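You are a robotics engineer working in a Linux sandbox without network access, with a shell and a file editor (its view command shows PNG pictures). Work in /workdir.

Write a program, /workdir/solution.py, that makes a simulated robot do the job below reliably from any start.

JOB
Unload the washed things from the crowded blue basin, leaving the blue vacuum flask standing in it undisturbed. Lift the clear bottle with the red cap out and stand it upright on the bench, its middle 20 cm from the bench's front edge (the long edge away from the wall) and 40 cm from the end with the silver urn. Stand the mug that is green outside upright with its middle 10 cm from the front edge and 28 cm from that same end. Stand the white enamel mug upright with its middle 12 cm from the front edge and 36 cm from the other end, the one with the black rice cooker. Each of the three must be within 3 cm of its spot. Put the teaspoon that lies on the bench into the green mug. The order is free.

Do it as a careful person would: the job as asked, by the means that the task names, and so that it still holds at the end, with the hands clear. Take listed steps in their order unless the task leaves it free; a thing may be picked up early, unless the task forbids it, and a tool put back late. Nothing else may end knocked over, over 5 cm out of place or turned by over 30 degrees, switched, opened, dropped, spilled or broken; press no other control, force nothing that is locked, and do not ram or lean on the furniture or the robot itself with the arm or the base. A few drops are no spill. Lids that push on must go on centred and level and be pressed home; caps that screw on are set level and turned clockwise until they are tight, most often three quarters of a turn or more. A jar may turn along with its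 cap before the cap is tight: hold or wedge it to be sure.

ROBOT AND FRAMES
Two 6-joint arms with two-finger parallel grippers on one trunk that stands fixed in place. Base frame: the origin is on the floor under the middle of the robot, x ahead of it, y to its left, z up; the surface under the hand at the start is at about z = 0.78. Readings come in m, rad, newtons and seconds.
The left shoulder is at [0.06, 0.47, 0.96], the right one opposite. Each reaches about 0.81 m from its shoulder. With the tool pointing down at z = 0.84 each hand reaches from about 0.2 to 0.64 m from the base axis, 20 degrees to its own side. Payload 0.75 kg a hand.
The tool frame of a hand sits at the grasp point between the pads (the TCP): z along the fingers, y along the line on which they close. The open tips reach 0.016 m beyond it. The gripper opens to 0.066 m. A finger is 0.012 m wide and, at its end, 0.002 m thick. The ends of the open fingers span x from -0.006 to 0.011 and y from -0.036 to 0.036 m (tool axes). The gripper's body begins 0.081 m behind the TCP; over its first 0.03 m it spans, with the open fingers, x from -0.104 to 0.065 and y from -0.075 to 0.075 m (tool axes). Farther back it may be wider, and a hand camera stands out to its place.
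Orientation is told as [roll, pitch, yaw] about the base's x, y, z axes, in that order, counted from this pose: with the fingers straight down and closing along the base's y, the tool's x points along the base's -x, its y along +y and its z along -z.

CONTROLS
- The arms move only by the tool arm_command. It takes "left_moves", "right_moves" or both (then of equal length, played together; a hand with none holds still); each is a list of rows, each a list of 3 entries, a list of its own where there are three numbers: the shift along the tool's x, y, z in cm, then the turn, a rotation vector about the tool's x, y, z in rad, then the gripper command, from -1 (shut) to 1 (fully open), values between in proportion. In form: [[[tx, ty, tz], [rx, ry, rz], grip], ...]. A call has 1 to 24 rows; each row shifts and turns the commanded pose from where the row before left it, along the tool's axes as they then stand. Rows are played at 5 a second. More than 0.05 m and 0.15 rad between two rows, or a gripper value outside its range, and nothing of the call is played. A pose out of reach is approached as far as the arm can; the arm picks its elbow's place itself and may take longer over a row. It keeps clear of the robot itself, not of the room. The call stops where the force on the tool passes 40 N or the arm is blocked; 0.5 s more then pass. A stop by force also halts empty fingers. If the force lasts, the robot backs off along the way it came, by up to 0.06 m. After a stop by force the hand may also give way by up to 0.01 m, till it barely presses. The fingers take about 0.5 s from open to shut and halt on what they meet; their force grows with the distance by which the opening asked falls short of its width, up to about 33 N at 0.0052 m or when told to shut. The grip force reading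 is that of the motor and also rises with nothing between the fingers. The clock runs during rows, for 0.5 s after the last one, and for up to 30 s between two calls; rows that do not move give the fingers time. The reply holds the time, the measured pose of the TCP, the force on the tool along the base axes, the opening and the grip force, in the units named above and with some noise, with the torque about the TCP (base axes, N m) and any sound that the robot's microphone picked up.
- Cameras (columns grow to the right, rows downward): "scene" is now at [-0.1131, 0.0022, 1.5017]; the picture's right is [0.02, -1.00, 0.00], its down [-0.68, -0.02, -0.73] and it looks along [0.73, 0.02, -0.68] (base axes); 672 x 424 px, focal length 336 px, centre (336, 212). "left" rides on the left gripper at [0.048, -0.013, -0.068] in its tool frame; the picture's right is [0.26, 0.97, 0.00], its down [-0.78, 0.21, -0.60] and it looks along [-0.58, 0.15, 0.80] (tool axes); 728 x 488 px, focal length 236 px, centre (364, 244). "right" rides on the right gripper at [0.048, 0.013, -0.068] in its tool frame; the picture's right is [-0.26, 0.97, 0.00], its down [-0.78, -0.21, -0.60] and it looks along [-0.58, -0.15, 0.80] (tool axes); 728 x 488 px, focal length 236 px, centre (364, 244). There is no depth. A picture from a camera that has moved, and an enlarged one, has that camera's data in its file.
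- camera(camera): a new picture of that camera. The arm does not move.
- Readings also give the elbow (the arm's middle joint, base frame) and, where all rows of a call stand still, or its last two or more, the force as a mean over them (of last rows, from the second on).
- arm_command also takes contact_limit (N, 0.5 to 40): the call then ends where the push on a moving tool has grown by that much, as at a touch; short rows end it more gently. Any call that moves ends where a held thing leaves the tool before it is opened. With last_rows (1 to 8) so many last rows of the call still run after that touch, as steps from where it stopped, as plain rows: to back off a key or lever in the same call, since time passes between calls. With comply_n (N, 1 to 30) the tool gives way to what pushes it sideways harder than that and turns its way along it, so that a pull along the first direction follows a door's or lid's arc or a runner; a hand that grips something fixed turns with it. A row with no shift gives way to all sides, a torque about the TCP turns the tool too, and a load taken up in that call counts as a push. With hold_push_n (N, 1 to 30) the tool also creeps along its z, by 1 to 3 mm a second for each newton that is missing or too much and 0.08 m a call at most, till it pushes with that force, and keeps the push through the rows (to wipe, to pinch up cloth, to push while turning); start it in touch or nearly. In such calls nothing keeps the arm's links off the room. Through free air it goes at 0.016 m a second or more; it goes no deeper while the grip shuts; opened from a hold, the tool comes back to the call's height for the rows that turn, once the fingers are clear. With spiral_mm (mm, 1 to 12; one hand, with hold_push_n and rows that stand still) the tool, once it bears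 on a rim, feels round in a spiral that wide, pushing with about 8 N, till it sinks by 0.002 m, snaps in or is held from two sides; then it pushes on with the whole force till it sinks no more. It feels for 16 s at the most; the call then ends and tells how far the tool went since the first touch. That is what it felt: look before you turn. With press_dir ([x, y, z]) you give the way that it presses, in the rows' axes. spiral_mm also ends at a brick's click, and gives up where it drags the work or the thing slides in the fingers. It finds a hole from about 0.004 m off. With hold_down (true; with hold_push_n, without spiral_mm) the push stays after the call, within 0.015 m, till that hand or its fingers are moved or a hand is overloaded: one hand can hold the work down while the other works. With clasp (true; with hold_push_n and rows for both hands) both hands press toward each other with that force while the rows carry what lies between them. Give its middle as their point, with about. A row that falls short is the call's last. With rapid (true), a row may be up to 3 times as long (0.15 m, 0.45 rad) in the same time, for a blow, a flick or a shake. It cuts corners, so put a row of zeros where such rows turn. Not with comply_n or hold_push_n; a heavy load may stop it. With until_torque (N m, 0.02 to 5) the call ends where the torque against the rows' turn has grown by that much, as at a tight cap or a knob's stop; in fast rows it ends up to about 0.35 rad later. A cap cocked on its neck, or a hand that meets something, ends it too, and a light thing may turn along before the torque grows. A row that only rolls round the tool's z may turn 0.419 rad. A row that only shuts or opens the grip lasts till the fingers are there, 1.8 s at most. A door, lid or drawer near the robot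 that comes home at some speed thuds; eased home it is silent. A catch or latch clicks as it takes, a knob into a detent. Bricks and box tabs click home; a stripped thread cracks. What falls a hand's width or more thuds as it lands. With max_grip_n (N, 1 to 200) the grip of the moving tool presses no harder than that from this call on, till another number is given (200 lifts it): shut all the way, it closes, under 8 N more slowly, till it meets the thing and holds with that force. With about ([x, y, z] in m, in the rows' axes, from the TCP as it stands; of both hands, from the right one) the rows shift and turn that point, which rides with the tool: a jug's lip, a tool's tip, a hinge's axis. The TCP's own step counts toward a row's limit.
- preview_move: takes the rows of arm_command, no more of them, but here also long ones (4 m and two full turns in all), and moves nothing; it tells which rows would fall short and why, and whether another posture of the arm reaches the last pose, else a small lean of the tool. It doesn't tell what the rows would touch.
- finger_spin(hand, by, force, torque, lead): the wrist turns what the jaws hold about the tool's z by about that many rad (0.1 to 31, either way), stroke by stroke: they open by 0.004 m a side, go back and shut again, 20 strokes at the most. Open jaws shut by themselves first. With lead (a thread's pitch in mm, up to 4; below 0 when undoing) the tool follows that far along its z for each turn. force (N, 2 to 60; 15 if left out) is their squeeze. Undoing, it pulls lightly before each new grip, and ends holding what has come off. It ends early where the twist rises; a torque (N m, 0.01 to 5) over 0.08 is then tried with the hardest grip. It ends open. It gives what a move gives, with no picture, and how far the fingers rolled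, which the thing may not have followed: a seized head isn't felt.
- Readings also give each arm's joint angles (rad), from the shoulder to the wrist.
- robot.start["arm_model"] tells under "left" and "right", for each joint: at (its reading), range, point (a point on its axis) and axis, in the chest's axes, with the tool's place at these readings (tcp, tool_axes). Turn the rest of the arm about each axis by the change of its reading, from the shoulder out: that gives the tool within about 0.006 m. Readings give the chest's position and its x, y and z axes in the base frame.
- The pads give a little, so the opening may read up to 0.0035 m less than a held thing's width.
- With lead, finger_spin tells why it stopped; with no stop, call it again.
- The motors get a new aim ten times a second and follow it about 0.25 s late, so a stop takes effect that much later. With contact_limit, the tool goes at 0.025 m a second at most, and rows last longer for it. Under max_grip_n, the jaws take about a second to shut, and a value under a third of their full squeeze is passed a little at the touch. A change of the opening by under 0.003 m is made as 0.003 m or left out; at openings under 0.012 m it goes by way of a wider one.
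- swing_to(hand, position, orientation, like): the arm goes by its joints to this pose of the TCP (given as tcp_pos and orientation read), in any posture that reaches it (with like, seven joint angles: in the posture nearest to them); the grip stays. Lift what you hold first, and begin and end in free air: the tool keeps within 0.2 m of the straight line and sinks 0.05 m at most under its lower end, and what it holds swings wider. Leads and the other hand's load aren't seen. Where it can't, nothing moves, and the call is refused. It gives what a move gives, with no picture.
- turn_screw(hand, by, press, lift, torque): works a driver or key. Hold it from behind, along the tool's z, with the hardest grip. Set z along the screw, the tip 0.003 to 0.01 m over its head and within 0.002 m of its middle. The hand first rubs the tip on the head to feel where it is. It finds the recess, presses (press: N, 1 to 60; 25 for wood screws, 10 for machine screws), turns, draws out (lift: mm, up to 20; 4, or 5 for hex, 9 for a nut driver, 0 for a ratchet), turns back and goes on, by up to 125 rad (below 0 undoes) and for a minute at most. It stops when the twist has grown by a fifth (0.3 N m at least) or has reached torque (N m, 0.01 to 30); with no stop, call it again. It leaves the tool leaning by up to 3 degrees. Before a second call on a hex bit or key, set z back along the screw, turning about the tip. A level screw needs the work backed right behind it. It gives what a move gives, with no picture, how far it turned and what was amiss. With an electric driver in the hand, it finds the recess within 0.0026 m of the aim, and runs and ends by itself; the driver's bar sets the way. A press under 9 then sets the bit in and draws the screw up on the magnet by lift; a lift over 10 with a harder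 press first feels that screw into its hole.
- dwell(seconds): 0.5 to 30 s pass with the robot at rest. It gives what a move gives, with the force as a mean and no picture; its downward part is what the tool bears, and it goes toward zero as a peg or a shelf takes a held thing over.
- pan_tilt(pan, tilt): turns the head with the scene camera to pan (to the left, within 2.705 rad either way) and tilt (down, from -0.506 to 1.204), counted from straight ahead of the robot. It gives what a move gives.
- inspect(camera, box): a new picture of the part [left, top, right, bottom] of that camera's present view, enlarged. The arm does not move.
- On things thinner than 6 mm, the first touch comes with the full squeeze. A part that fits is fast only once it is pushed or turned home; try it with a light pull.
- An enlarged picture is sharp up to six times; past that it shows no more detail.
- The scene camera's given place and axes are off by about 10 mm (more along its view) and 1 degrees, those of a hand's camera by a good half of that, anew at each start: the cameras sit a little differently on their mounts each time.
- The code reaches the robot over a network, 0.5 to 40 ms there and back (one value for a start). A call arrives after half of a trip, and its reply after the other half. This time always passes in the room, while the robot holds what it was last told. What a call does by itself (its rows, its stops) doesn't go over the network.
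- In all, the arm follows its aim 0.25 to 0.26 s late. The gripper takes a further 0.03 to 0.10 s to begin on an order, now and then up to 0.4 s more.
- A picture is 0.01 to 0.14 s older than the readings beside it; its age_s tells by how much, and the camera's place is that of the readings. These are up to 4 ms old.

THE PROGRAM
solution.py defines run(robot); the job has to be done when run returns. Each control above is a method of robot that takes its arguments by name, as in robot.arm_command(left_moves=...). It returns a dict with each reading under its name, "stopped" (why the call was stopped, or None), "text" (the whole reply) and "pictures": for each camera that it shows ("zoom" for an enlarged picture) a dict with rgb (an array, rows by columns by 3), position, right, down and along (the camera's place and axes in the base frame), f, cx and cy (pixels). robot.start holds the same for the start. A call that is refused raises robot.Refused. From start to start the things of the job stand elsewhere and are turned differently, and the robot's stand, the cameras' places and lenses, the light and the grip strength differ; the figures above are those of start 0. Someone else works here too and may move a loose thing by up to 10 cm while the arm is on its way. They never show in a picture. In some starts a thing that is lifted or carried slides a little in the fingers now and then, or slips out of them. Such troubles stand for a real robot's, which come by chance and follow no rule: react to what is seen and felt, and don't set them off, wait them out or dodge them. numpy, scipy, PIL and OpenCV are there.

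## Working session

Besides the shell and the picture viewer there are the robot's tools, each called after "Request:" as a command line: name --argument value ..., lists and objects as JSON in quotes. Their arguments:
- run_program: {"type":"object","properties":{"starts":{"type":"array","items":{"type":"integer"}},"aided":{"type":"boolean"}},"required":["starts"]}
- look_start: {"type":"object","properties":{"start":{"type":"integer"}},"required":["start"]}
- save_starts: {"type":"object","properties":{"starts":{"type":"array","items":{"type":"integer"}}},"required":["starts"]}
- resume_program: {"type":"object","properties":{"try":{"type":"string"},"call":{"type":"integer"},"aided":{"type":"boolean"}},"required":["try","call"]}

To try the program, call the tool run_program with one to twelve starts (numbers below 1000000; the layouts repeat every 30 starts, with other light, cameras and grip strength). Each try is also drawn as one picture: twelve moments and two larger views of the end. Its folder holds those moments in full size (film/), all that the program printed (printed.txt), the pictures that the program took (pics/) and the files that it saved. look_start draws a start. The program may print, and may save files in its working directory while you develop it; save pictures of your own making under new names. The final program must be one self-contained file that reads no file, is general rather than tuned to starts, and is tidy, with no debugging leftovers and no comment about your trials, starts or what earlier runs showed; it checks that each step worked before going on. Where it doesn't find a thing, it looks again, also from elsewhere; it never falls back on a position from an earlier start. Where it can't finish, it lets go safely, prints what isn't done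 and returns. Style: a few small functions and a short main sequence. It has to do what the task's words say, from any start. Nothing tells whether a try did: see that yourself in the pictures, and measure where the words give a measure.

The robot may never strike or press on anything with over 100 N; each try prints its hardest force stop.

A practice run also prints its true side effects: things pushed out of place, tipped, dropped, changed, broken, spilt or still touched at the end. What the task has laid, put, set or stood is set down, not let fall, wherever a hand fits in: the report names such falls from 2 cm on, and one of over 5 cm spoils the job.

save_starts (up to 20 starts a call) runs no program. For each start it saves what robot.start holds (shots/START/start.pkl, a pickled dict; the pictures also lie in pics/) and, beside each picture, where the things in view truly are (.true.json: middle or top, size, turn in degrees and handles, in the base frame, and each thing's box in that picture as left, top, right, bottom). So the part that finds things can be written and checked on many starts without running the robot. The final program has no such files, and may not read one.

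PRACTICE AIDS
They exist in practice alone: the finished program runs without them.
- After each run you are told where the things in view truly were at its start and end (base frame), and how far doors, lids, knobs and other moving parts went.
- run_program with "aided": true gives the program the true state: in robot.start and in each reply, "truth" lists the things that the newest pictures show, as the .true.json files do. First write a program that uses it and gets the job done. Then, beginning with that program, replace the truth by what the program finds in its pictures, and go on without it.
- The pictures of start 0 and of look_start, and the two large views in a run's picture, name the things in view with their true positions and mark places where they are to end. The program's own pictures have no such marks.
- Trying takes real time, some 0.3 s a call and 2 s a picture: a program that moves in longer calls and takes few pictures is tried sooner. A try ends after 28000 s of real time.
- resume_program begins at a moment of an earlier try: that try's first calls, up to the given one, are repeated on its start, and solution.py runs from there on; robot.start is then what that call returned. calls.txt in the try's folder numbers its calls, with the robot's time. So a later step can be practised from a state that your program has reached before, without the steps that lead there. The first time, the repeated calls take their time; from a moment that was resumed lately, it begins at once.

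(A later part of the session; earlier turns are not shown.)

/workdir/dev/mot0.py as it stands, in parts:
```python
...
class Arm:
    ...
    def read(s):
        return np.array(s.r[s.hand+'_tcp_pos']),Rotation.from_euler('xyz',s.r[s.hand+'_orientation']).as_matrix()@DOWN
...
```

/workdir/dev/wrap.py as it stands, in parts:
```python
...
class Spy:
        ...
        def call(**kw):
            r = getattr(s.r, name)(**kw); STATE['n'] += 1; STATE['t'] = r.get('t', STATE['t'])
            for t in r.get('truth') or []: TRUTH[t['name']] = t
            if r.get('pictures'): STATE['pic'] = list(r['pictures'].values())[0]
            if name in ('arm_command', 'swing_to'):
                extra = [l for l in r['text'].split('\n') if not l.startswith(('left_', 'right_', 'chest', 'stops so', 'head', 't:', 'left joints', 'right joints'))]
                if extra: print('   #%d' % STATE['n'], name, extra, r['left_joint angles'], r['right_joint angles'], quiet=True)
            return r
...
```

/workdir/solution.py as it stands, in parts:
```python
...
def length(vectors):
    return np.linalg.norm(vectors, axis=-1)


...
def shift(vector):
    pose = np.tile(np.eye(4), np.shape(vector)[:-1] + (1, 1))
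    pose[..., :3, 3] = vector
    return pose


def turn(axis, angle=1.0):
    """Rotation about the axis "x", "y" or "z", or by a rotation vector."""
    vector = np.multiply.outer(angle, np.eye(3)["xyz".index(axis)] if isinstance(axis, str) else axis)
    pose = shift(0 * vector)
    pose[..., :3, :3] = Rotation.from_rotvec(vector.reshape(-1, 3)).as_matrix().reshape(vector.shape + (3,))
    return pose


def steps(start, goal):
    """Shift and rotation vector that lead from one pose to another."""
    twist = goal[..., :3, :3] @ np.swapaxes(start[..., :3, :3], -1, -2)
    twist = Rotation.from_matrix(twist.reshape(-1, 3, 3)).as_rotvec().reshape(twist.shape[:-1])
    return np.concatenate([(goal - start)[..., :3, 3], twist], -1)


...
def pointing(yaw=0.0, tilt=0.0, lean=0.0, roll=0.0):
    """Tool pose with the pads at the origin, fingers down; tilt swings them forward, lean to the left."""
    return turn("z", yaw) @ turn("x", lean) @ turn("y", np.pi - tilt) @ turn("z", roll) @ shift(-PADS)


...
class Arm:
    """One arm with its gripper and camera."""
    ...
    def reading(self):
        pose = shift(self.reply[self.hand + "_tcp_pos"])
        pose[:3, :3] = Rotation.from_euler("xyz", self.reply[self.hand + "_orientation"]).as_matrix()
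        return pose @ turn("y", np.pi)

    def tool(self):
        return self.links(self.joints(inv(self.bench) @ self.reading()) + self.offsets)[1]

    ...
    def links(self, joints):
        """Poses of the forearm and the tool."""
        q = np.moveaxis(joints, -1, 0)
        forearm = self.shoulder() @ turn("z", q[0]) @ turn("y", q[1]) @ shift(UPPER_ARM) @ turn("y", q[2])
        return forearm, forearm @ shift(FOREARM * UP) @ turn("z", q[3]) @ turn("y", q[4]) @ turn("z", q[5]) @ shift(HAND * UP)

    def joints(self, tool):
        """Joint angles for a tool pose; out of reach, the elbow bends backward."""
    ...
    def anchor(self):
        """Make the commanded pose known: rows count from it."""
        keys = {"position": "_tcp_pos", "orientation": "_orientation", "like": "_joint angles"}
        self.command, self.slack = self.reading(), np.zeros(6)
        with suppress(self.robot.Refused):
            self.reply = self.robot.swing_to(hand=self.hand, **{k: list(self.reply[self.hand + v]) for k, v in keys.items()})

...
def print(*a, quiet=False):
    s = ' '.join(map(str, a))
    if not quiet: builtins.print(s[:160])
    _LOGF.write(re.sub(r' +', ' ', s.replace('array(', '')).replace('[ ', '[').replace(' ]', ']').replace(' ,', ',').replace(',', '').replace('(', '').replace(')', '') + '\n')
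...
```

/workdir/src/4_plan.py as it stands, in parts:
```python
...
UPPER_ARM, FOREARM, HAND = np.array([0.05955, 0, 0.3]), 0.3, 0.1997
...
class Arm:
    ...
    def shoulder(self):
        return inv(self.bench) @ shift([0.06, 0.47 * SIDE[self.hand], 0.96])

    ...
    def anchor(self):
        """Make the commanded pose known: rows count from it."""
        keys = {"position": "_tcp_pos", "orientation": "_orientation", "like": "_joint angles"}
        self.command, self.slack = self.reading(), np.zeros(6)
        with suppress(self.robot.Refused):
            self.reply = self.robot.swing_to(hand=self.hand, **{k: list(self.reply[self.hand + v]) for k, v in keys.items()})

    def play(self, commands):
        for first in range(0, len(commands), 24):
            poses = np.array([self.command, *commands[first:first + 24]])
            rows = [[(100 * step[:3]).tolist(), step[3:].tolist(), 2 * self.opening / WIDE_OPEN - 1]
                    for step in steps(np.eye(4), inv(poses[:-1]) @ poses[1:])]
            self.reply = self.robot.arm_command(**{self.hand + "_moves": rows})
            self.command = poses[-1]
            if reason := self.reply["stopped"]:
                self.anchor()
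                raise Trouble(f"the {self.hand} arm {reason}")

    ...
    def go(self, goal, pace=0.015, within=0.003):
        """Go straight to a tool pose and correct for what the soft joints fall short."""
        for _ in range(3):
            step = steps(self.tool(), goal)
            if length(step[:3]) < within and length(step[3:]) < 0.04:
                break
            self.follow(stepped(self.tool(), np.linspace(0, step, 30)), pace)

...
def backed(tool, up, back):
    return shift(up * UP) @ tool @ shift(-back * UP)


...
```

Request:
run_program --starts '[0,3,5,9]' --aided true

```text
start 0: the program ran to its end; ended at 435 s after 201 calls; force stops 0; side effects: none; picture: runs/011_start0/film.png
truly, at the start (base frame, m): water bottle middle [0.365, 0.062, 0.889], turned 180.0 degrees; mug middle [0.465, 0.034, 0.831], turned -90.0 degrees; enamel mug middle [0.37, -0.078, 0.824], turned 90.0 degrees; teaspoon middle [0.261, 0.243, 0.787], turned -95.0 degrees; vacuum flask middle [0.475, -0.098, 0.91], turned 180.0 degrees; flask cup middle [0.475, -0.098, 1.016], turned 180.0 degrees; basin middle [0.42, -0.023, 0.855], turned -90.0 degrees; urn tap lever middle [0.52, 0.45, 0.953], turned to 0.0 degrees (shut 0.0, open 60.0); water jug middle [0.685, 0.107, 0.885], turned -90.0 degrees; urn lid middle [0.676, 0.45, 1.187], turned -90.0 degrees; urn heat dial middle [0.567, 0.51, 0.831], turned to 180.0 degrees (shut 180.0, open 0.0); urn middle [0.651, 0.45, 0.975], turned -90.0 degrees
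truly, at the end (base frame, m): water bottle middle [0.426, 0.251, 0.885], turned 180.0 degrees; tea bench top [0.535, 0.0, 0.78], turned -90.0 degrees; mug middle [0.334, 0.364, 0.827], turned -27.0 degrees; enamel mug middle [0.358, -0.294, 0.82], turned -14.0 degrees; teaspoon middle [0.332, 0.39, 0.851], turned -125.0 degrees; vacuum flask middle [0.475, -0.098, 0.91], turned 180.0 degrees; urn lid middle [0.676, 0.45, 1.187], turned -90.0 degrees; urn tap lever middle [0.52, 0.45, 0.953], turned to 0.0 degrees (shut 0.0, open 60.0); rice cooker lid middle [0.648, -0.45, 0.995], turned -90.0 degrees; flask cup middle [0.475, -0.098, 1.016], turned 180.0 degrees
truly, parts that move: urn tap lever turns from 0 (shut) to 60 (open) degrees: 0 at the start, 0 to 0 on the way, 0 at the end; urn heat dial turns from 180 (shut) to 0 (open) degrees: 180 at the start, 180 to 180 on the way, 180 at the end; rice cooker heat dial turns from 210 (shut) to 0 (open) degrees: 210 at the start, 210 to 210 on the way, 210 at the end

start 3: the program ran to its end; ended at 740 s after 361 calls; force stops 8, the hardest at 40 N; side effects: water tipped; basin was pushed out of place; picture: runs/011_start3/film.png
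truly, at the start (base frame, m): water bottle middle [0.465, -0.004, 0.889], turned 180.0 degrees; tea bench top [0.635, -0.05, 0.78], turned -90.0 degrees; mug middle [0.565, -0.032, 0.831], turned -90.0 degrees; enamel mug middle [0.47, -0.144, 0.824], turned 90.0 degrees; teaspoon middle [0.388, 0.135, 0.787], turned -167.0 degrees; vacuum flask middle [0.575, -0.164, 0.91], turned -180.0 degrees; flask cup middle [0.575, -0.164, 1.016], turned 180.0 degrees; basin middle [0.52, -0.089, 0.855], turned -90.0 degrees; urn tap lever middle [0.62, 0.4, 0.953], turned to 0.0 degrees (shut 0.0, open 60.0)
truly, at the end (base frame, m): water bottle middle [0.421, 0.105, 0.881], turned 104.0 degrees; tea bench top [0.635, -0.05, 0.78], turned -90.0 degrees; mug middle [0.433, 0.311, 0.827], turned -88.0 degrees; enamel mug middle [0.463, -0.335, 0.82], turned 22.0 degrees; teaspoon middle [0.461, 0.339, 0.856], turned -148.0 degrees; vacuum flask middle [0.504, -0.098, 0.91], turned 167.0 degrees; urn lid middle [0.776, 0.4, 1.187], turned -90.0 degrees; urn tap lever middle [0.62, 0.4, 0.953], turned to 0.0 degrees (shut 0.0, open 60.0); flask cup middle [0.504, -0.098, 1.016], turned 167.0 degrees
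truly, parts that move: urn tap lever turns from 0 (shut) to 60 (open) degrees: 0 at the start, 0 to 0 on the way, 0 at the end; urn heat dial turns from 180 (shut) to 0 (open) degrees: 180 at the start, 180 to 180 on the way, 180 at the end; rice cooker heat dial turns from 210 (shut) to 0 (open) degrees: 210 at the start, 210 to 210 on the way, 210 at the end
the left arm stopped in row 7 (left hand): the force on the tool passed its limit at 40 N (the readings are from after the stop); the commanded pose is now the 
the left arm stopped in row 12 (left hand): the force on the tool passed its limit at 40 N (the readings are from after the stop); the commanded pose is now the
the left arm stopped in row 15 (left hand): the force on the tool passed its limit at 40 N (the readings are from after the stop); the commanded pose is now the
there is no clear way for the left arm
there is no clear way for the left arm
there is no clear way for the left arm
the left arm stopped in row 9 (left hand): the force on the tool passed its limit at 40 N (the readings are from after the stop); the commanded pose is now the 
the left arm stopped in row 13 (left hand): the force on the tool passed its limit at 40 N (the readings are from after the stop); the commanded pose is now the
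the left arm stopped in row 14 (left hand): the force on the tool passed its limit at 40 N (the readings are from after the stop); the commanded pose is now the
the left arm stopped in row 9 (left hand): the force on the tool passed its limit at 40 N (the readings are from after the stop); the commanded pose is now the 
the left arm stopped in row 12 (left hand): the force on the tool passed its limit at 40 N (the readings are from after the stop); the commanded pose is now the
the left arm stopped in row 13 (left hand): the held thing left the tool; the commanded pose is now the measured one
no hand can take the bottle
the left hand does not see the teaspoon where it was
the left hand does not see the teaspoon where it was
the left hand does not see the teaspoon where it was
the green mug is not in sight
the green mug is not in sight
the green mug is not in sight
the left hand does not see the bottle where it was
the left hand does not see the bottle where it was
the left hand does not see the bottle where it was
the green mug is not in sight
the green mug is not in sight
the green mug is not in sight
the left hand does not see the bottle where it was
Not done: bottle, green mug, teaspoon

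start 5: the program ran to its end; ended at 659 s after 337 calls; force stops 1, the hardest at 40 N; side effects: none; picture: runs/011_start5/film.png
truly, at the start (base frame, m): water bottle middle [0.415, 0.059, 0.889], turned 180.0 degrees; tea bench top [0.585, -0.05, 0.78], turned -90.0 degrees; mug middle [0.515, 0.031, 0.831], turned -90.0 degrees; enamel mug middle [0.42, -0.081, 0.824], turned 90.0 degrees; teaspoon middle [0.36, 0.214, 0.787], turned 180.0 degrees; vacuum flask middle [0.525, -0.101, 0.91], turned 180.0 degrees; flask cup middle [0.525, -0.101, 1.016], turned 180.0 degrees; basin middle [0.47, -0.026, 0.855], turned -90.0 degrees; urn tap lever middle [0.57, 0.4, 0.953], turned to 0.0 degrees (shut 0.0, open 60.0)
truly, at the end (base frame, m): water bottle middle [0.48, 0.206, 0.885], turned -150.0 degrees; tea bench top [0.585, -0.05, 0.78], turned -90.0 degrees; mug middle [0.377, 0.311, 0.827], turned -84.0 degrees; enamel mug middle [0.401, -0.332, 0.82], turned 20.0 degrees; teaspoon middle [0.39, 0.348, 0.852], turned -115.0 degrees; vacuum flask middle [0.525, -0.101, 0.91], turned 180.0 degrees; urn lid middle [0.726, 0.4, 1.187], turned -90.0 degrees; urn tap lever middle [0.57, 0.4, 0.953], turned to 0.0 degrees (shut 0.0, open 60.0); rice cooker lid middle [0.698, -0.5, 0.995], turned -90.0 degrees
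truly, parts that move: urn tap lever turns from 0 (shut) to 60 (open) degrees: 0 at the start, 0 to 0 on the way, 0 at the end; urn heat dial turns from 180 (shut) to 0 (open) degrees: 180 at the start, 180 to 180 on the way, 180 at the end; rice cooker heat dial turns from 210 (shut) to 0 (open) degrees: 210 at the start, 210 to 210 on the way, 210 at the end
the left hand does not see the green mug where it was
the left arm stopped in row 8 (left hand): the held thing left the tool; the commanded pose is now the measured one
the left hand does not see the teaspoon where it was
the left hand does not see the teaspoon where it was
the green mug is not in sight
the green mug is not in sight
the green mug is not in sight
the green mug is not in sight
the green mug is not in sight
the green mug is not in sight
the green mug is not in sight
the green mug is not in sight
the green mug is not in sight
the green mug is not in sight
the green mug is not in sight
Not done: green mug, teaspoon

start 9: the program ran to its end; ended at 532 s after 292 calls; force stops 0; side effects: none; picture: runs/011_start9/film.png
truly, at the start (base frame, m): water bottle middle [0.465, 0.107, 0.889], turned 180.0 degrees; tea bench top [0.635, 0.0, 0.78], turned -90.0 degrees; mug middle [0.565, 0.079, 0.831], turned -90.0 degrees; enamel mug middle [0.47, -0.033, 0.824], turned 90.0 degrees; teaspoon middle [0.41, 0.262, 0.787], turned -180.0 degrees; vacuum flask middle [0.575, -0.053, 0.91], turned -180.0 degrees; flask cup middle [0.575, -0.053, 1.016], turned 180.0 degrees; basin middle [0.52, 0.022, 0.855], turned -90.0 degrees
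truly, at the end (base frame, m): water bottle middle [0.526, 0.249, 0.885], turned -151.0 degrees; tea bench top [0.635, 0.0, 0.78], turned -90.0 degrees; mug middle [0.426, 0.356, 0.827], turned -70.0 degrees; enamel mug middle [0.444, -0.282, 0.82], turned 78.0 degrees; teaspoon middle [0.43, 0.392, 0.851], turned -109.0 degrees; vacuum flask middle [0.575, -0.053, 0.91], turned -180.0 degrees; urn lid middle [0.776, 0.45, 1.187], turned -90.0 degrees; urn tap lever middle [0.62, 0.45, 0.953], turned to 0.0 degrees (shut 0.0, open 60.0)
truly, parts that move: urn tap lever turns from 0 (shut) to 60 (open) degrees: 0 at the start, 0 to 0 on the way, 0 at the end; urn heat dial turns from 180 (shut) to 0 (open) degrees: 180 at the start, 180 to 180 on the way, 180 at the end; rice cooker heat dial turns from 210 (shut) to 0 (open) degrees: 210 at the start, 210 to 210 on the way, 210 at the end
the green mug is not in sight
the green mug is not in sight
the green mug is not in sight
the green mug is not in sight
the green mug is not in sight
the green mug is not in sight
the green mug is not in sight
the green mug is not in sight
the green mug is not in sight
the green mug is not in sight
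the green mug is not in sight
the green mug is not in sight
the green mug is not in sight
the green mug is not in sight
the green mug is not in sight
Not done: green mug, teaspoon
```

```bash
cd /workdir; grep -h CAL runs/011_*/log.txt; grep -v " find " runs/011_start3/log.txt | sed -n '/MOVE/,$p' | head -48 | sed 's/the force on the tool passed.*measured one//' | cut -c1-210
```

```text
#41 CAL n 9 res 0.31 max 1.7 [0.3 0.1 -0.1 0. 1.2 2.3 -0.2 0.7 0.1] [-0.002 0.018 0.]
#75 CAL n 10 res 0.30 max 1.6 [-0.7 -0.2 0.2 0.6 0.9 3.2 0.3 0. 0.1] [-0. 0.014 -0.]
#44 CAL n 10 res 0.23 max 1.4 [0.2 -0.1 0.4 3. 0.1 -2.2 0.1 0.6 -0.1] [0. -0.006 -0.]
#80 CAL n 10 res 0.38 max 1.9 [-2. -0.2 0.1 2.1 2.6 -0.2 -0.2 0.4 -0.] [-0.006 -0.023 -0.]
#42 CAL n 10 res 0.33 max 1.5 [1.1 -0.2 0.2 -2.1 2.2 -2.9 -0.3 0.5 -0.1] [-0.002 0.001 -0.]
#81 CAL n 10 res 0.28 max 1.4 [-0.5 -0.4 0.2 4.1 -1.3 1.5 -0.2 0.4 0.] [-0. 0.008 -0.]
#45 CAL n 10 res 0.26 max 0.9 [-0.4 0.2 -0.4 0.6 1. -1.3 -0. 0.3 -0.] [0.003 -0.007 0.]
#81 CAL n 10 res 0.29 max 1.2 [0.9 -0.2 0.6 -0.9 -1.2 -0.7 0.4 0.5 -0.] [0.001 -0.003 -0.]
#85 MOVE teaspoon left cost 0.055 grip [-0.012 -0. 0.017] z[-0.57 0. -0.82] y[0. -1. -0.] place [0.085 0.53 0.] -135 cpu 6.6
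#86 grip 0.03 0.0299 [5.4 0.3 -6.1]
#86 route gap 0.033 strain 0.00 top 0.49 cpu 1.3
#90 go [0.033 0.181 0.093] err [0.9 0.4 -0.1 -0. 0.1 0.2] op 0.0299
#91 v33 CLOSE teaspoon 0.68 [0.066 0.187 0.] -166 true [0.063 0.185 0.] -167.0 0
#93 go [0.059 0.185 0.051] err [-1.5 0.8 0.7 0.3 -0.1 0.] op 0.0299
#94 v34 CLOSE teaspoon 0.57 [0.066 0.186 0.] -165 true [0.063 0.185 0.] -167.0 0
#95 go [0.078 0.19 0.025] err [1.3 -0.9 -0.4 -0.1 -0.2 -0.2] op 0.0299
#100 touch True [0.08 0.188 0.019] [-12.1 13.8 13.9]
#100 steps ['23.7/5' '21.6/6' '19.4/6' '19.4/10' '19.2/14']
#103 go [0.08 0.188 0.021] err [-0.1 0.6 -1.9 0.2 0.2 -0.1] op 0.0299
#104 grip 0 0.0065 [-2.1 0.3 0.1]
#106 go [0.064 0.185 0.049] err [1.3 -1.5 2.3 -0.1 0.1 -0.] op 0.0065
#106 route gap 0.005 strain 0.00 top 0.15 cpu 1.1
#108 go [0.094 0.539 0.057] err [1.4 0.2 3.7 0.2 -0.8 -0.2] op 0.0061
#110 go [0.094 0.539 0.029] err [-0.1 -0.5 0.4 -0.2 0.2 -0.1] op 0.0061
#117 touch True [0.094 0.538 0.018] [-0.4 -0.2 11.2]
#117 steps ['27.5/6' '25.5/6' '22.7/6' '20.9/6' '18.9/7' '18.0/8' '17.7/11']
#118 grip 0.03 0.0303 [2.6 -0.3 0.1]
#119 go [0.081 0.524 0.052] err [-3.3 -0.2 -7.8 -0.1 1.5 0.5] op 0.0303
#120 go [0.062 0.506 0.094] err [-1.2 1.7 -0.1 -0.1 -0.1 0.1] op 0.0303
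#120 route gap 0.062 strain 0.00 top 0.49 cpu 1.1
#125 MOVE bottle left cost 0.003 grip [0. 0.001 0.204] z[-0. -0.82 -0.57] y[1. -0. 0.] place [0.2 0.25 0.] 15 cpu 0.6
#126 grip 0.066 0.066 [4.9 0.2 -4.3]
#126 route gap 0.048 strain 0.00 top 0.50 cpu 1.2
#128 go [0.14 0.106 0.248] err [-0.8 -0.8 -2.4 0.1 0.1 -0.3] op 0.066
#129 v38 CLOSE bottle 0.82 [0.14 0.047 0.004] 0 true [0.14 0.046 0.004] 180.0 0
#131 go [0.14 0.077 0.228] err [-0. 0.6 -2.6 0.1 0.2 0.3] op 0.066
#132 v39 CLOSE bottle 0.61 [0.141 0.044 0.003] 0 true [0.14 0.046 0.004] 180.0 0
#133 go [0.141 0.045 0.207] err [-0.2 -0.1 1.3 0.4 -0.4 -0.3] op 0.066
#134 v40 CLOSE bottle 0.84 [0.14 0.048 0.005] 0 true [0.14 0.046 0.004] 180.0 0
#137 go [0.14 0.049 0.209] err [-0.1 -0.2 -0.2 0.1 0.1 0.] op 0.066
#138 grip 0 0.0306 [8.0 -6.4 -0.3]
#141 go [0.14 0.049 0.24] err [1.1 -1.4 -8.9 0.5 0.6 0.1] op 0.0306
#141 route gap 0.024 strain 0.00 top 0.42 cpu 1.6
 #142 arm_command ['stopped in row 7 left hand: '] [0.651 0.597 0.0 1.072 0.899 0.97 -1.222] [-0.199 -0.625 0.0 1.89 0.712 0.719 -0.712]
the left arm stopped in row 7 left hand: 
#143 route gap 0.019 strain 0.00 top 0.42 cpu 1.6
 #144 arm_command ['stopped in row 12 left hand: '] [0.714 0.616 0.0 0.909 0.634 1.033 -0.785] [-0.199 -0.625 0.0 1.89 0.712 0.719 -0.712]
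the left arm stopped in row 12 left hand: 
#145 route gap 0.011 strain 0.00 top 0.48 cpu 1.6
 #146 arm_command ['stopped in row 15 left hand: '] [0.764 0.634 0.0 0.757 0.349 1.162 -0.323] [-0.199 -0.625 0.0 1.89 0.712 0.719 -0.712]
the left arm stopped in row 15 left hand: 
there is no clear way for the left arm
there is no clear way for the left arm
there is no clear way for the left arm
#148 grip 0.066 0.066 [0.5 0.1 1.7]
#150 go [0.14 0.059 0.293] err [-0.5 2.1 -0.2 0.4 0.1 0.] op 0.066
```

View /workdir/runs/011_start3/film.png

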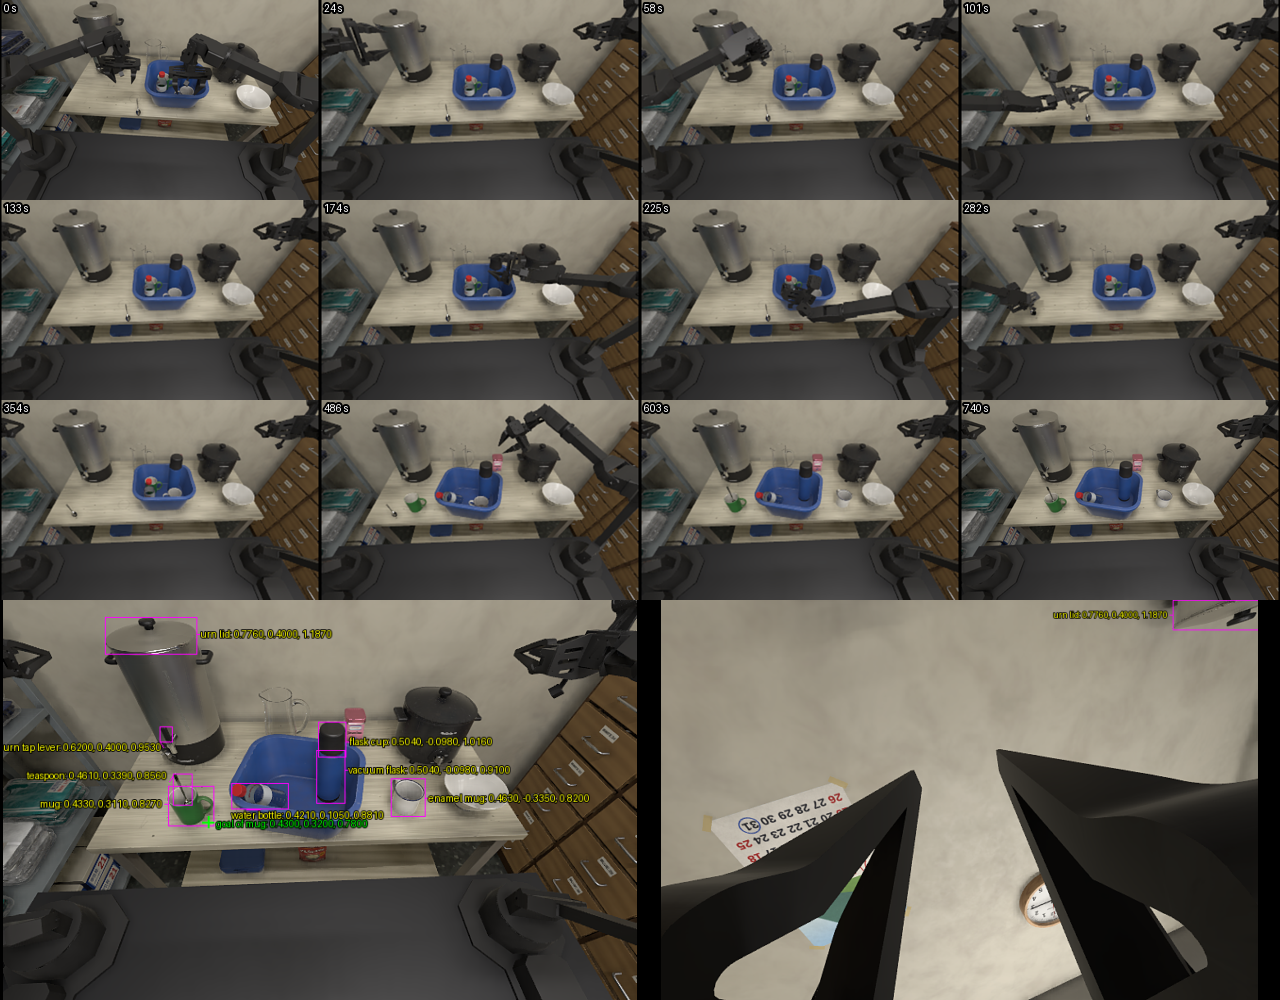

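```bash
cd /workdir && cat > dev/exp4.py <<'EOF'


def run(robot):
    import pickle
    np.set_printoptions(precision=2, suppress=True, linewidth=200)
    arm = Arm(robot, 'left'); arm.opening = 0; out = []
    def rec(tag):
        r = arm.reply; q = arm.joints(arm.tool())
        out.append((tag, q, arm.joints(arm.command), r['left_wrist_force'], r['left_ft_torque'], r['stopped']))
    def jog(dq, n, tag):
        q = arm.joints(arm.command); poses = arm.links(np.linspace(q, q + dq, n + 1))[1]
        rows = [[(100 * s[:3]).tolist(), s[3:].tolist(), -1] for s in steps(np.eye(4), inv(poses[:-1]) @ poses[1:])]
        arm.reply = robot.arm_command(left_moves=rows); arm.command = poses[-1]; rec(tag)
        if arm.reply['stopped']: arm.command = arm.reading()
    rec('start'); arm.anchor(); rec('anchor')
    e2, e3 = np.array([0, 1, 0, 0, -0.6, 0.]), np.array([0, 0, 1, 0, -0.6, 0.])
    jog(-0.05 * e3, 3, 'e-')
    for k in range(4): jog(-0.08 * e2 - 0.01 * e3, 6, 's- e-')
    for k in range(4):
        for a, b in ((-1, -1), (-1, 1), (1, 1), (1, -1), (-1, -1)):
            jog(0.06 * a * e2 + 0.05 * b * e3, 12, 'slow %d %d' % (a, b))
        jog(-0.02 * e2 + 0.2 * e3, (20, 10, 5, 3)[k], 'retract')
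    pickle.dump(out, open('fr.pkl', 'wb'))
    for tag, q, c, F, T, st in out: print(tag, q[1:3], ((c - q)[:3] * 1000).round(), F, round(length(np.array(F))), (st or '')[:18])
EOF
cat src/*.py dev/exp4.py > solution.py
```

```text
(no output)
```

Request:
resume_program --try "011_start3" --call 141 --aided true

```text
start 3: the program ran to its end; ended at 398 s after 30 calls; force stops 4, the hardest at 40 N; side effects: water is still touched; picture: runs/012_start3/film.png
truly, at the start (base frame, m): water bottle middle [0.465, -0.004, 0.889], turned 180.0 degrees; tea bench top [0.635, -0.05, 0.78], turned -90.0 degrees; mug middle [0.565, -0.032, 0.831], turned -90.0 degrees; enamel mug middle [0.47, -0.144, 0.824], turned 90.0 degrees; teaspoon middle [0.388, 0.135, 0.787], turned -167.0 degrees; vacuum flask middle [0.575, -0.164, 0.91], turned -180.0 degrees; flask cup middle [0.575, -0.164, 1.016], turned 180.0 degrees; basin middle [0.52, -0.089, 0.855], turned -90.0 degrees; urn tap lever middle [0.62, 0.4, 0.953], turned to 0.0 degrees (shut 0.0, open 60.0)
truly, at the end (base frame, m): water bottle middle [0.401, 0.044, 0.892], turned -175.0 degrees; tea bench top [0.635, -0.05, 0.78], turned -90.0 degrees; mug middle [0.528, -0.005, 0.831], turned -85.0 degrees; enamel mug middle [0.444, -0.125, 0.824], turned 95.0 degrees; teaspoon middle [0.416, 0.473, 0.787], turned -137.0 degrees; vacuum flask middle [0.551, -0.135, 0.91], turned -175.0 degrees; basin middle [0.489, -0.066, 0.855], turned -85.0 degrees; flask cup middle [0.551, -0.135, 1.016], turned -175.0 degrees; water jug middle [0.785, 0.041, 0.885], turned -90.0 degrees; urn tap lever middle [0.62, 0.4, 0.953], turned to 0.0 degrees (shut 0.0, open 60.0)
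truly, parts that move: urn tap lever turns from 0 (shut) to 60 (open) degrees: 0 at the start, 0 to 0 on the way, 0 at the end; urn heat dial turns from 180 (shut) to 0 (open) degrees: 180 at the start, 180 to 180 on the way, 180 at the end; rice cooker heat dial turns from 210 (shut) to 0 (open) degrees: 210 at the start, 210 to 210 on the way, 210 at the end
start [0.6  1.13] [-0. -0.  0.] [20.8, -14.9, -18.8] 32 
anchor [0.62 1.13] [  0. -18.  -2.] [-0.4, 0.3, -1.2] 1 
e- [0.62 1.09] [  0. -23. -15.] [-15.0, 10.9, -6.4] 20 
s- e- [0.62 1.09] [  -1. -101.  -17.] [17.9, -13.7, -16.5] 28 
s- e- [0.62 1.08] [  -0. -183.  -18.] [0.3, 0.4, -1.0] 1 stopped in row 4 (
s- e- [0.62 1.08] [ -1. -79. -11.] [18.4, -14.4, -16.8] 29 
s- e- [0.62 1.08] [  -4. -158.  -19.] [-8.9, 6.1, -4.5] 12 stopped in row 4 (
slow -1 -1 [0.62 1.04] [ -2. -57. -13.] [15.6, -11.5, -11.5] 23 
slow -1 1 [0.62 1.04] [  -2. -118.   36.] [-6.4, 3.5, -4.7] 9 stopped in row 4 (
slow 1 1 [0.65 1.07] [-0. 23. 17.] [9.7, -6.0, 13.0] 17 
slow 1 -1 [0.68 1.04] [ 2. 59.  2.] [-9.4, 7.5, 16.2] 20 
slow -1 -1 [0.68 1.  ] [ -0.  -5. -13.] [-17.0, 11.7, -10.1] 23 
retract [0.61 1.16] [ 3. 47. 26.] [15.8, -11.9, 21.9] 30 
slow -1 -1 [0.61 1.15] [ -1. -10.  -8.] [-6.7, 2.9, -8.4] 11 
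slow -1 1 [0.58 1.19] [ -4. -40.   2.] [24.3, -18.2, -7.1] 31 
slow 1 1 [0.57 1.23] [-1. 31. 15.] [10.5, -5.9, 13.8] 18 
slow 1 -1 [0.6  1.18] [ 6. 60.  6.] [-14.6, 10.6, 15.1] 24 
slow -1 -1 [0.6  1.15] [  2.  -5. -13.] [-14.6, 8.4, -10.0] 20 
retract [0.52 1.3 ] [-2. 53. 36.] [16.7, -11.8, 23.6] 31 
slow -1 -1 [0.52 1.29] [-2. -3.  1.] [3.9, -2.5, -3.2] 6 
slow -1 1 [0.49 1.33] [ -3. -34.  11.] [19.2, -14.2, -7.4] 25 
slow 1 1 [0.47 1.37] [-4. 43. 19.] [-2.1, 4.4, 14.1] 15 
slow 1 -1 [0.51 1.33] [ 2. 71. 12.] [-11.7, 9.3, 20.4] 25 
slow -1 -1 [0.52 1.29] [-1.  1. -4.] [-11.6, 7.0, -6.6] 15 
retract [0.43 1.45] [-2. 69. 38.] [-10.2, 6.2, -3.4] 12 stopped in row 5 (
slow -1 -1 [0.42 1.41] [ -3. -49. -10.] [11.1, -8.4, -11.0] 18 
slow -1 1 [0.36 1.45] [ -4. -48.   5.] [21.1, -16.0, -8.5] 28 
slow 1 1 [0.37 1.49] [-1.  3. 14.] [3.6, -2.7, 3.0] 5 
slow 1 -1 [0.42 1.46] [-2.  5. -6.] [-15.9, 11.2, -4.3] 20 
slow -1 -1 [0.42 1.41] [ -3. -53.  -7.] [4.4, -2.7, -14.7] 16 
retract [0.34 1.58] [-6.  6. 18.] [18.2, -11.6, 8.8] 23
```

```bash
cd /workdir
grep -E "MOVE|stopped in|grip 0 " runs/011_start3/log.txt | grep -v "^the" | sed 's/the force on the tool passed.*measured one//' | cut -c1-170 | head -32; grep -E -A14 "MOVE bottle" runs/011_start9/log.txt | tail -3 | cut -c1-150;  grep -E -A18 "MOVE bottle" runs/011_start9/log.txt | tail -4| cut -c1-150; grep -A4 "grip 0 0.00[345]" runs/011_start3/log.txt | cut -c1-150 | head
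```

```text
#85 MOVE teaspoon left cost 0.055 grip [-0.012 -0. 0.017] z[-0.57 0. -0.82] y[0. -1. -0.] place [0.085 0.53 0.] -135 cpu 6.6
#104 grip 0 0.0065 [-2.1 0.3 0.1]
#125 MOVE bottle left cost 0.003 grip [0. 0.001 0.204] z[-0. -0.82 -0.57] y[1. -0. 0.] place [0.2 0.25 0.] 15 cpu 0.6
#138 grip 0 0.0306 [8.0 -6.4 -0.3]
 #142 arm_command ['stopped in row 7 left hand: '] [0.651 0.597 0.0 1.072 0.899 0.97 -1.222] [-0.199 -0.625 0.0 1.89 0.712 0.719 -0.712]
 #144 arm_command ['stopped in row 12 left hand: '] [0.714 0.616 0.0 0.909 0.634 1.033 -0.785] [-0.199 -0.625 0.0 1.89 0.712 0.719 -0.712]
 #146 arm_command ['stopped in row 15 left hand: '] [0.764 0.634 0.0 0.757 0.349 1.162 -0.323] [-0.199 -0.625 0.0 1.89 0.712 0.719 -0.712]
#155 MOVE bottle left cost 0.002 grip [-0.001 0. 0.204] z[0.82 0. -0.57] y[0. 1. 0.] place [0.2 0.25 0.] 15 cpu 0.6
#163 grip 0 0.0291 [-9.3 19.3 -0.5]
 #167 arm_command ['stopped in row 9 left hand: '] [1.091 0.627 0.0 1.018 -0.826 1.094 1.192] [-0.199 -0.625 0.0 1.89 0.712 0.719 -0.712]
 #169 arm_command ['stopped in row 13 left hand: '] [1.045 0.648 0.0 0.836 -0.6 1.143 0.773] [-0.199 -0.625 0.0 1.89 0.712 0.719 -0.712]
 #171 arm_command ['stopped in row 14 left hand: '] [0.984 0.675 0.0 0.754 -0.295 1.127 0.271] [-0.199 -0.625 0.0 1.89 0.712 0.719 -0.712]
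 #173 arm_command ['stopped in row 9 left hand: '] [0.993 0.695 0.0 0.806 -0.272 1.276 0.15] [-0.199 -0.625 0.0 1.89 0.712 0.719 -0.712]
 #175 arm_command ['stopped in row 12 left hand: '] [1.035 0.695 0.0 0.867 -0.4 1.538 -0.063] [-0.199 -0.625 0.0 1.89 0.712 0.719 -0.712]
 #177 arm_command ['stopped in row 13 left hand: the held thing left the tool; the commanded pose is now the measured one'] [1.026 0.679 0.0 0.949 -0.49 1.861 -0.178] [-0
#190 MOVE green mug left cost 0.012 grip [-0.012 -0.038 0.089] z[-0.04 0.26 -0.96] y[-0.25 -0.94 -0.24] place [0.1 0.38 0.] -90 cpu 0.8
#204 grip 0 0.0049 [6.7 -3.4 10.9]
#222 MOVE enamel mug right cost 0.015 grip [0.033 0.022 0.074] z[-0. 0. -1.] y[-0.87 -0.5 0.] place [0.112 -0.292 0.] 15 cpu 1.5
#232 grip 0 0.0048 [-7.1 -7.5 3.8]
#250 MOVE teaspoon left cost 0.026 grip [-0.047 -0. 0.017] z[0.12 0. -0.99] y[0. -1. 0.] place [0.125 0.389 0.08] -152 cpu 0.7
#267 grip 0 0.008 [7.5 2.4 0.1]
#280 MOVE teaspoon left cost 0.043 grip [0.014 0. 0.016] z[-0.24 0. -0.97] y[0. 1. 0.] place [0.085 0.53 0.] -135 cpu 4.0
#290 MOVE teaspoon left cost 0.043 grip [0.014 0. 0.016] z[-0.24 0. -0.97] y[0. 1. 0.] place [0.085 0.53 0.] -135 cpu 4.1
#300 MOVE teaspoon left cost 0.043 grip [0.014 0. 0.016] z[-0.24 0. -0.97] y[0. 1. 0.] place [0.085 0.53 0.] -135 cpu 4.0
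#319 MOVE bottle left cost 0.029 grip [0. 0.001 0.204] z[-0.28 -0.77 -0.57] y[0.94 -0.34 0.] place [0.2 0.257 0.] 30 cpu 0.0
#328 MOVE bottle left cost 0.029 grip [0. 0.001 0.204] z[-0.28 -0.77 -0.57] y[0.94 -0.34 0.] place [0.2 0.257 0.] 30 cpu 0.0
#336 MOVE bottle left cost 0.029 grip [0. 0.001 0.204] z[-0.28 -0.77 -0.57] y[0.94 -0.34 0.] place [0.2 0.257 0.] 30 cpu 0.0
#353 MOVE bottle left cost 0.029 grip [0. 0.001 0.204] z[-0.28 -0.77 -0.57] y[0.94 -0.34 0.] place [0.2 0.257 0.] 30 cpu 0.0
#139 route gap 0.021 strain 0.00 top 0.41 cpu 1.6
#142 go [0.199 0.256 0.244] err [-0.3 0.5 0.2 0. 0.3 0.5] op 0.0306
#143 go [0.199 0.256 0.216] err [-0.1 -1.4 0. -0.3 0.1 -0.5] op 0.0306
#151 touch True [0.2 0.255 0.204] [3.0 -5.8 5.2]
#151 steps ['213.9/-0' '211.4/-0' '210.1/-0' '207.4/0' '206.2/-0' '204.1/0' '203.9/4' '203.7/5']
#152 grip 0.066 0.0655 [0.5 -0.2 0.4]
#153 go [0.185 0.23 0.224] err [1. 2.2 3.9 -0.3 -1. 0.6] op 0.0655
#204 grip 0 0.0049 [6.7 -3.4 10.9]
#206 go [0.171 0.118 0.124] err [1.7 -0.3 -5.1 0.8 -0.2 -0.3] op 0.0049
#206 route gap 0.024 strain 0.00 top 0.30 cpu 1.1
#208 go [0.064 0.391 0.129] err [-3.1 2.3 0.1 0.2 -0.1 0.2] op 0.0048
#210 go [0.064 0.391 0.101] err [-0.7 -0.5 0.2 0.1 -0.2 0.] op 0.0048
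--
#232 grip 0 0.0048 [-7.1 -7.5 3.8]
#234 go [0.068 0.023 0.107] err [-1.1 0.4 -4.5 -0.2 0.3 0.] op 0.0043
#234 route gap 0.025 strain 0.00 top 0.30 cpu 1.5
#237 go [0.139 -0.262 0.114] err [0.1 -1.3 0.3 -0.2 -0.3 0.2] op 0.0043
```

```bash
cd /workdir && python - <<'EOF'
p='/workdir/src/4_plan.py'; s=open(p).read()
s=s.replace('''                self.anchor()
                raise''','''                self.command, self.slack = self.reading(), np.zeros(6)
                raise''')
open(p,'w').write(s)
EOF
cat > dev/exp4.py <<'EOF'


def run(robot):
    import pickle
    np.set_printoptions(precision=2, suppress=True, linewidth=200)
    arm = Arm(robot, 'left'); arm.opening = 0; out = []
    def tau():
        q = arm.joints(arm.tool()); w = lambda q: (arm.links(q)[0] @ [0, 0, FOREARM, 1])[..., :3]
        return ((w(q + 1e-5 * np.eye(6)) - w(q)) / 1e-5 @ arm.reply['left_wrist_force'])[1:3]
    def jog(dq, n):
        q0 = arm.joints(arm.tool()); q = arm.joints(arm.command); st = ''
        try: arm.play(arm.links(np.linspace(q, q + dq, n + 1))[1][1:])
        except Trouble: st = 'STOP'
        return '%s%s%s' % (((arm.joints(arm.tool()) - q0)[1:3] * 1000).round().astype(int), tau().round(1), st)
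    arm.anchor()
    arm.go(backed(arm.tool(), 0.2, 0), within=0.02)
    up = (inv(arm.tool()) @ [0, 0, 1, 0])[:3]; print(up)
    e2, e3 = np.array([0, 1, 0, 0, -1, 0.]), np.array([0, 0, 1, 0, -1, 0.])
    def at(r, z, yaw): return arm.shoulder() @ turn('z', -1.33) @ shift([r, 0, z - 0.96]) @ pointing(yaw, np.radians(55))
    arm.go(at(0.5, 1.25, 0), within=0.02)
    for yaw, rs in ((0, (0.5, 0.56, 0.6, 0.63, 0.66, 0.69)), (0.9, (0.5, 0.54, 0.57, 0.6, 0.63))):
        for r in rs:
            try: arm.go(at(r, 1.09, yaw), within=0.02)
            except Trouble: print('stop on the way')
            a = jog(0.04 * (e2 + e3), 4); q = arm.joints(arm.tool())
            print(yaw, r, q[1:3], 'down', a, 'elbow', jog(-0.12 * e3, 8), 'shoulder', jog(-0.13 * e2, 8), jog(0.06 * e2, 4))
    arm.go(at(0.5, 1.2, 0), within=0.02)
EOF
cat src/*.py dev/exp4.py > solution.py
```

```text
(no output)
```

Request:
resume_program --try "011_start9" --call 139 --aided true

```text
start 9: the program crashed; ended at 437 s after 62 calls; force stops 13, the hardest at 40 N; side effects: water is still touched; picture: runs/013_start9/film.png
truly, at the start (base frame, m): water bottle middle [0.465, 0.107, 0.889], turned 180.0 degrees; tea bench top [0.635, 0.0, 0.78], turned -90.0 degrees; mug middle [0.565, 0.079, 0.831], turned -90.0 degrees; enamel mug middle [0.47, -0.033, 0.824], turned 90.0 degrees; teaspoon middle [0.41, 0.262, 0.787], turned -180.0 degrees; vacuum flask middle [0.575, -0.053, 0.91], turned -180.0 degrees; flask cup middle [0.575, -0.053, 1.016], turned 180.0 degrees; basin middle [0.52, 0.022, 0.855], turned -90.0 degrees
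truly, at the end (base frame, m): water bottle middle [0.242, -0.113, 0.69], turned 96.0 degrees; tea bench top [0.635, 0.0, 0.78], turned -90.0 degrees; mug middle [0.565, 0.079, 0.831], turned -90.0 degrees; enamel mug middle [0.47, -0.033, 0.824], turned 90.0 degrees; teaspoon middle [0.411, 0.522, 0.787], turned -135.0 degrees; vacuum flask middle [0.575, -0.053, 0.91], turned -180.0 degrees; basin middle [0.52, 0.022, 0.855], turned -90.0 degrees; flask cup middle [0.575, -0.053, 1.016], turned -180.0 degrees; noodle bowl middle [0.455, -0.5, 0.822], turned 180.0 degrees
truly, parts that move: urn heat dial turns from 180 (shut) to 0 (open) degrees: 180 at the start, 180 to 180 on the way, 180 at the end
[-0.8   0.02 -0.6 ]
0 0.5 [-0.04  1.86] down [40 36][-0.3 -0.4] elbow [   3 -104][0.6 4.5] shoulder [-92  -1][6.2 4.3] [17  0][-0.7  3.1]
0 0.56 [0.16 1.6 ] down [42 21][-0.3 -0.5] elbow [   1 -102][0.6 4.6] shoulder [-87  -3][6.8 3.9] [15  1][-0.7  2.9]
0 0.6 [0.29 1.43] down [39 27][-0.7 -0.7] elbow [   2 -107][0.8 4.4] shoulder [-83  -3][7.5 4.2] [ 9 -1][-0.7  2.4]
0 0.63 [0.4  1.27] down [41 22][-0.6 -0.7] elbow [   4 -110][0.8 4.3] shoulder [-84   2][8.  4.2] [10 -1][-0.3  2.8]
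0 0.66 [0.52 1.07] down [42 19][-0.3 -0.5] elbow [   5 -102][1.1 3.9] shoulder [-2  2][ 0.4 -0.3]STOP [63 -2][-0.4  2.1]
0 0.69 [0.68 0.83] down [35 37][-0.  -0.3] elbow [   4 -103][1.1 3.4] shoulder [ 1 -4][ 0.2 -0.3]STOP [59  6][0.4 1.6]
stop on the way
0.9 0.5 [0.78 0.86] down [39 25][-0.3  0.2] elbow [   5 -112][1.  3.3] shoulder [-1 -1][ 0.2 -0.4]STOP [59 11][-0.2  2.5]
stop on the way
0.9 0.54 [0.89 0.86] down [42 16][-0.  -0.3] elbow [   0 -105][0.7 3.3] shoulder [2 4][0.5 0.3]STOP [57  3][0. 1.]
stop on the way
0.9 0.57 [0.98 0.88] down [36 22][-1.1 -0.7] elbow [   6 -104][1.1 3.1] shoulder [1 0][ 0.9 -0.2]STOP [48  4][-1.8  0.6]
stop on the way
0.9 0.6 [0.97 0.92] down [ 6 -3][-2.2 -0.8] elbow [  20 -112][1.1 3.5] shoulder [ -1 -26][0.6 2.3]STOP [46 -2][-2.1  0.4]
stop on the way
0.9 0.63 [1.03 0.84] down [ 2 -3][0.2 0.9] elbow [  10 -132][0.7 0.9] shoulder [ -1 -34][1.4 1.1]STOP [59  3][0.2 0.5]
Traceback (most recent call last):
  File "solution.py", line 1000, in run
    arm.go(at(0.5, 1.2, 0), within=0.02)
    ~~~~~~^^^^^^^^^^^^^^^^^^^^^^^^^^^^^^
  File "solution.py", line 541, in go
    self.follow(stepped(self.tool(), np.linspace(0, step, 30)), pace)
    ~~~~~~~~~~~^^^^^^^^^^^^^^^^^^^^^^^^^^^^^^^^^^^^^^^^^^^^^^^^^^^^^^
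  File "solution.py", line 533, in follow
    self.play(self.bench @ self.links(make_interp_spline(clock, aims, k=1)(ticks))[1])
    ~~~~~~~~~^^^^^^^^^^^^^^^^^^^^^^^^^^^^^^^^^^^^^^^^^^^^^^^^^^^^^^^^^^^^^^^^^^^^^^^^^
  File "solution.py", line 517, in play
    raise Trouble(f"the {self.hand} arm {reason}")
<run_path>.Trouble: the left arm stopped in row 8 (left hand): the force on the tool passed its limit at 40 N (the readings are from after the stop) (hand on the robot's body); the commanded pose is now the measured one
```

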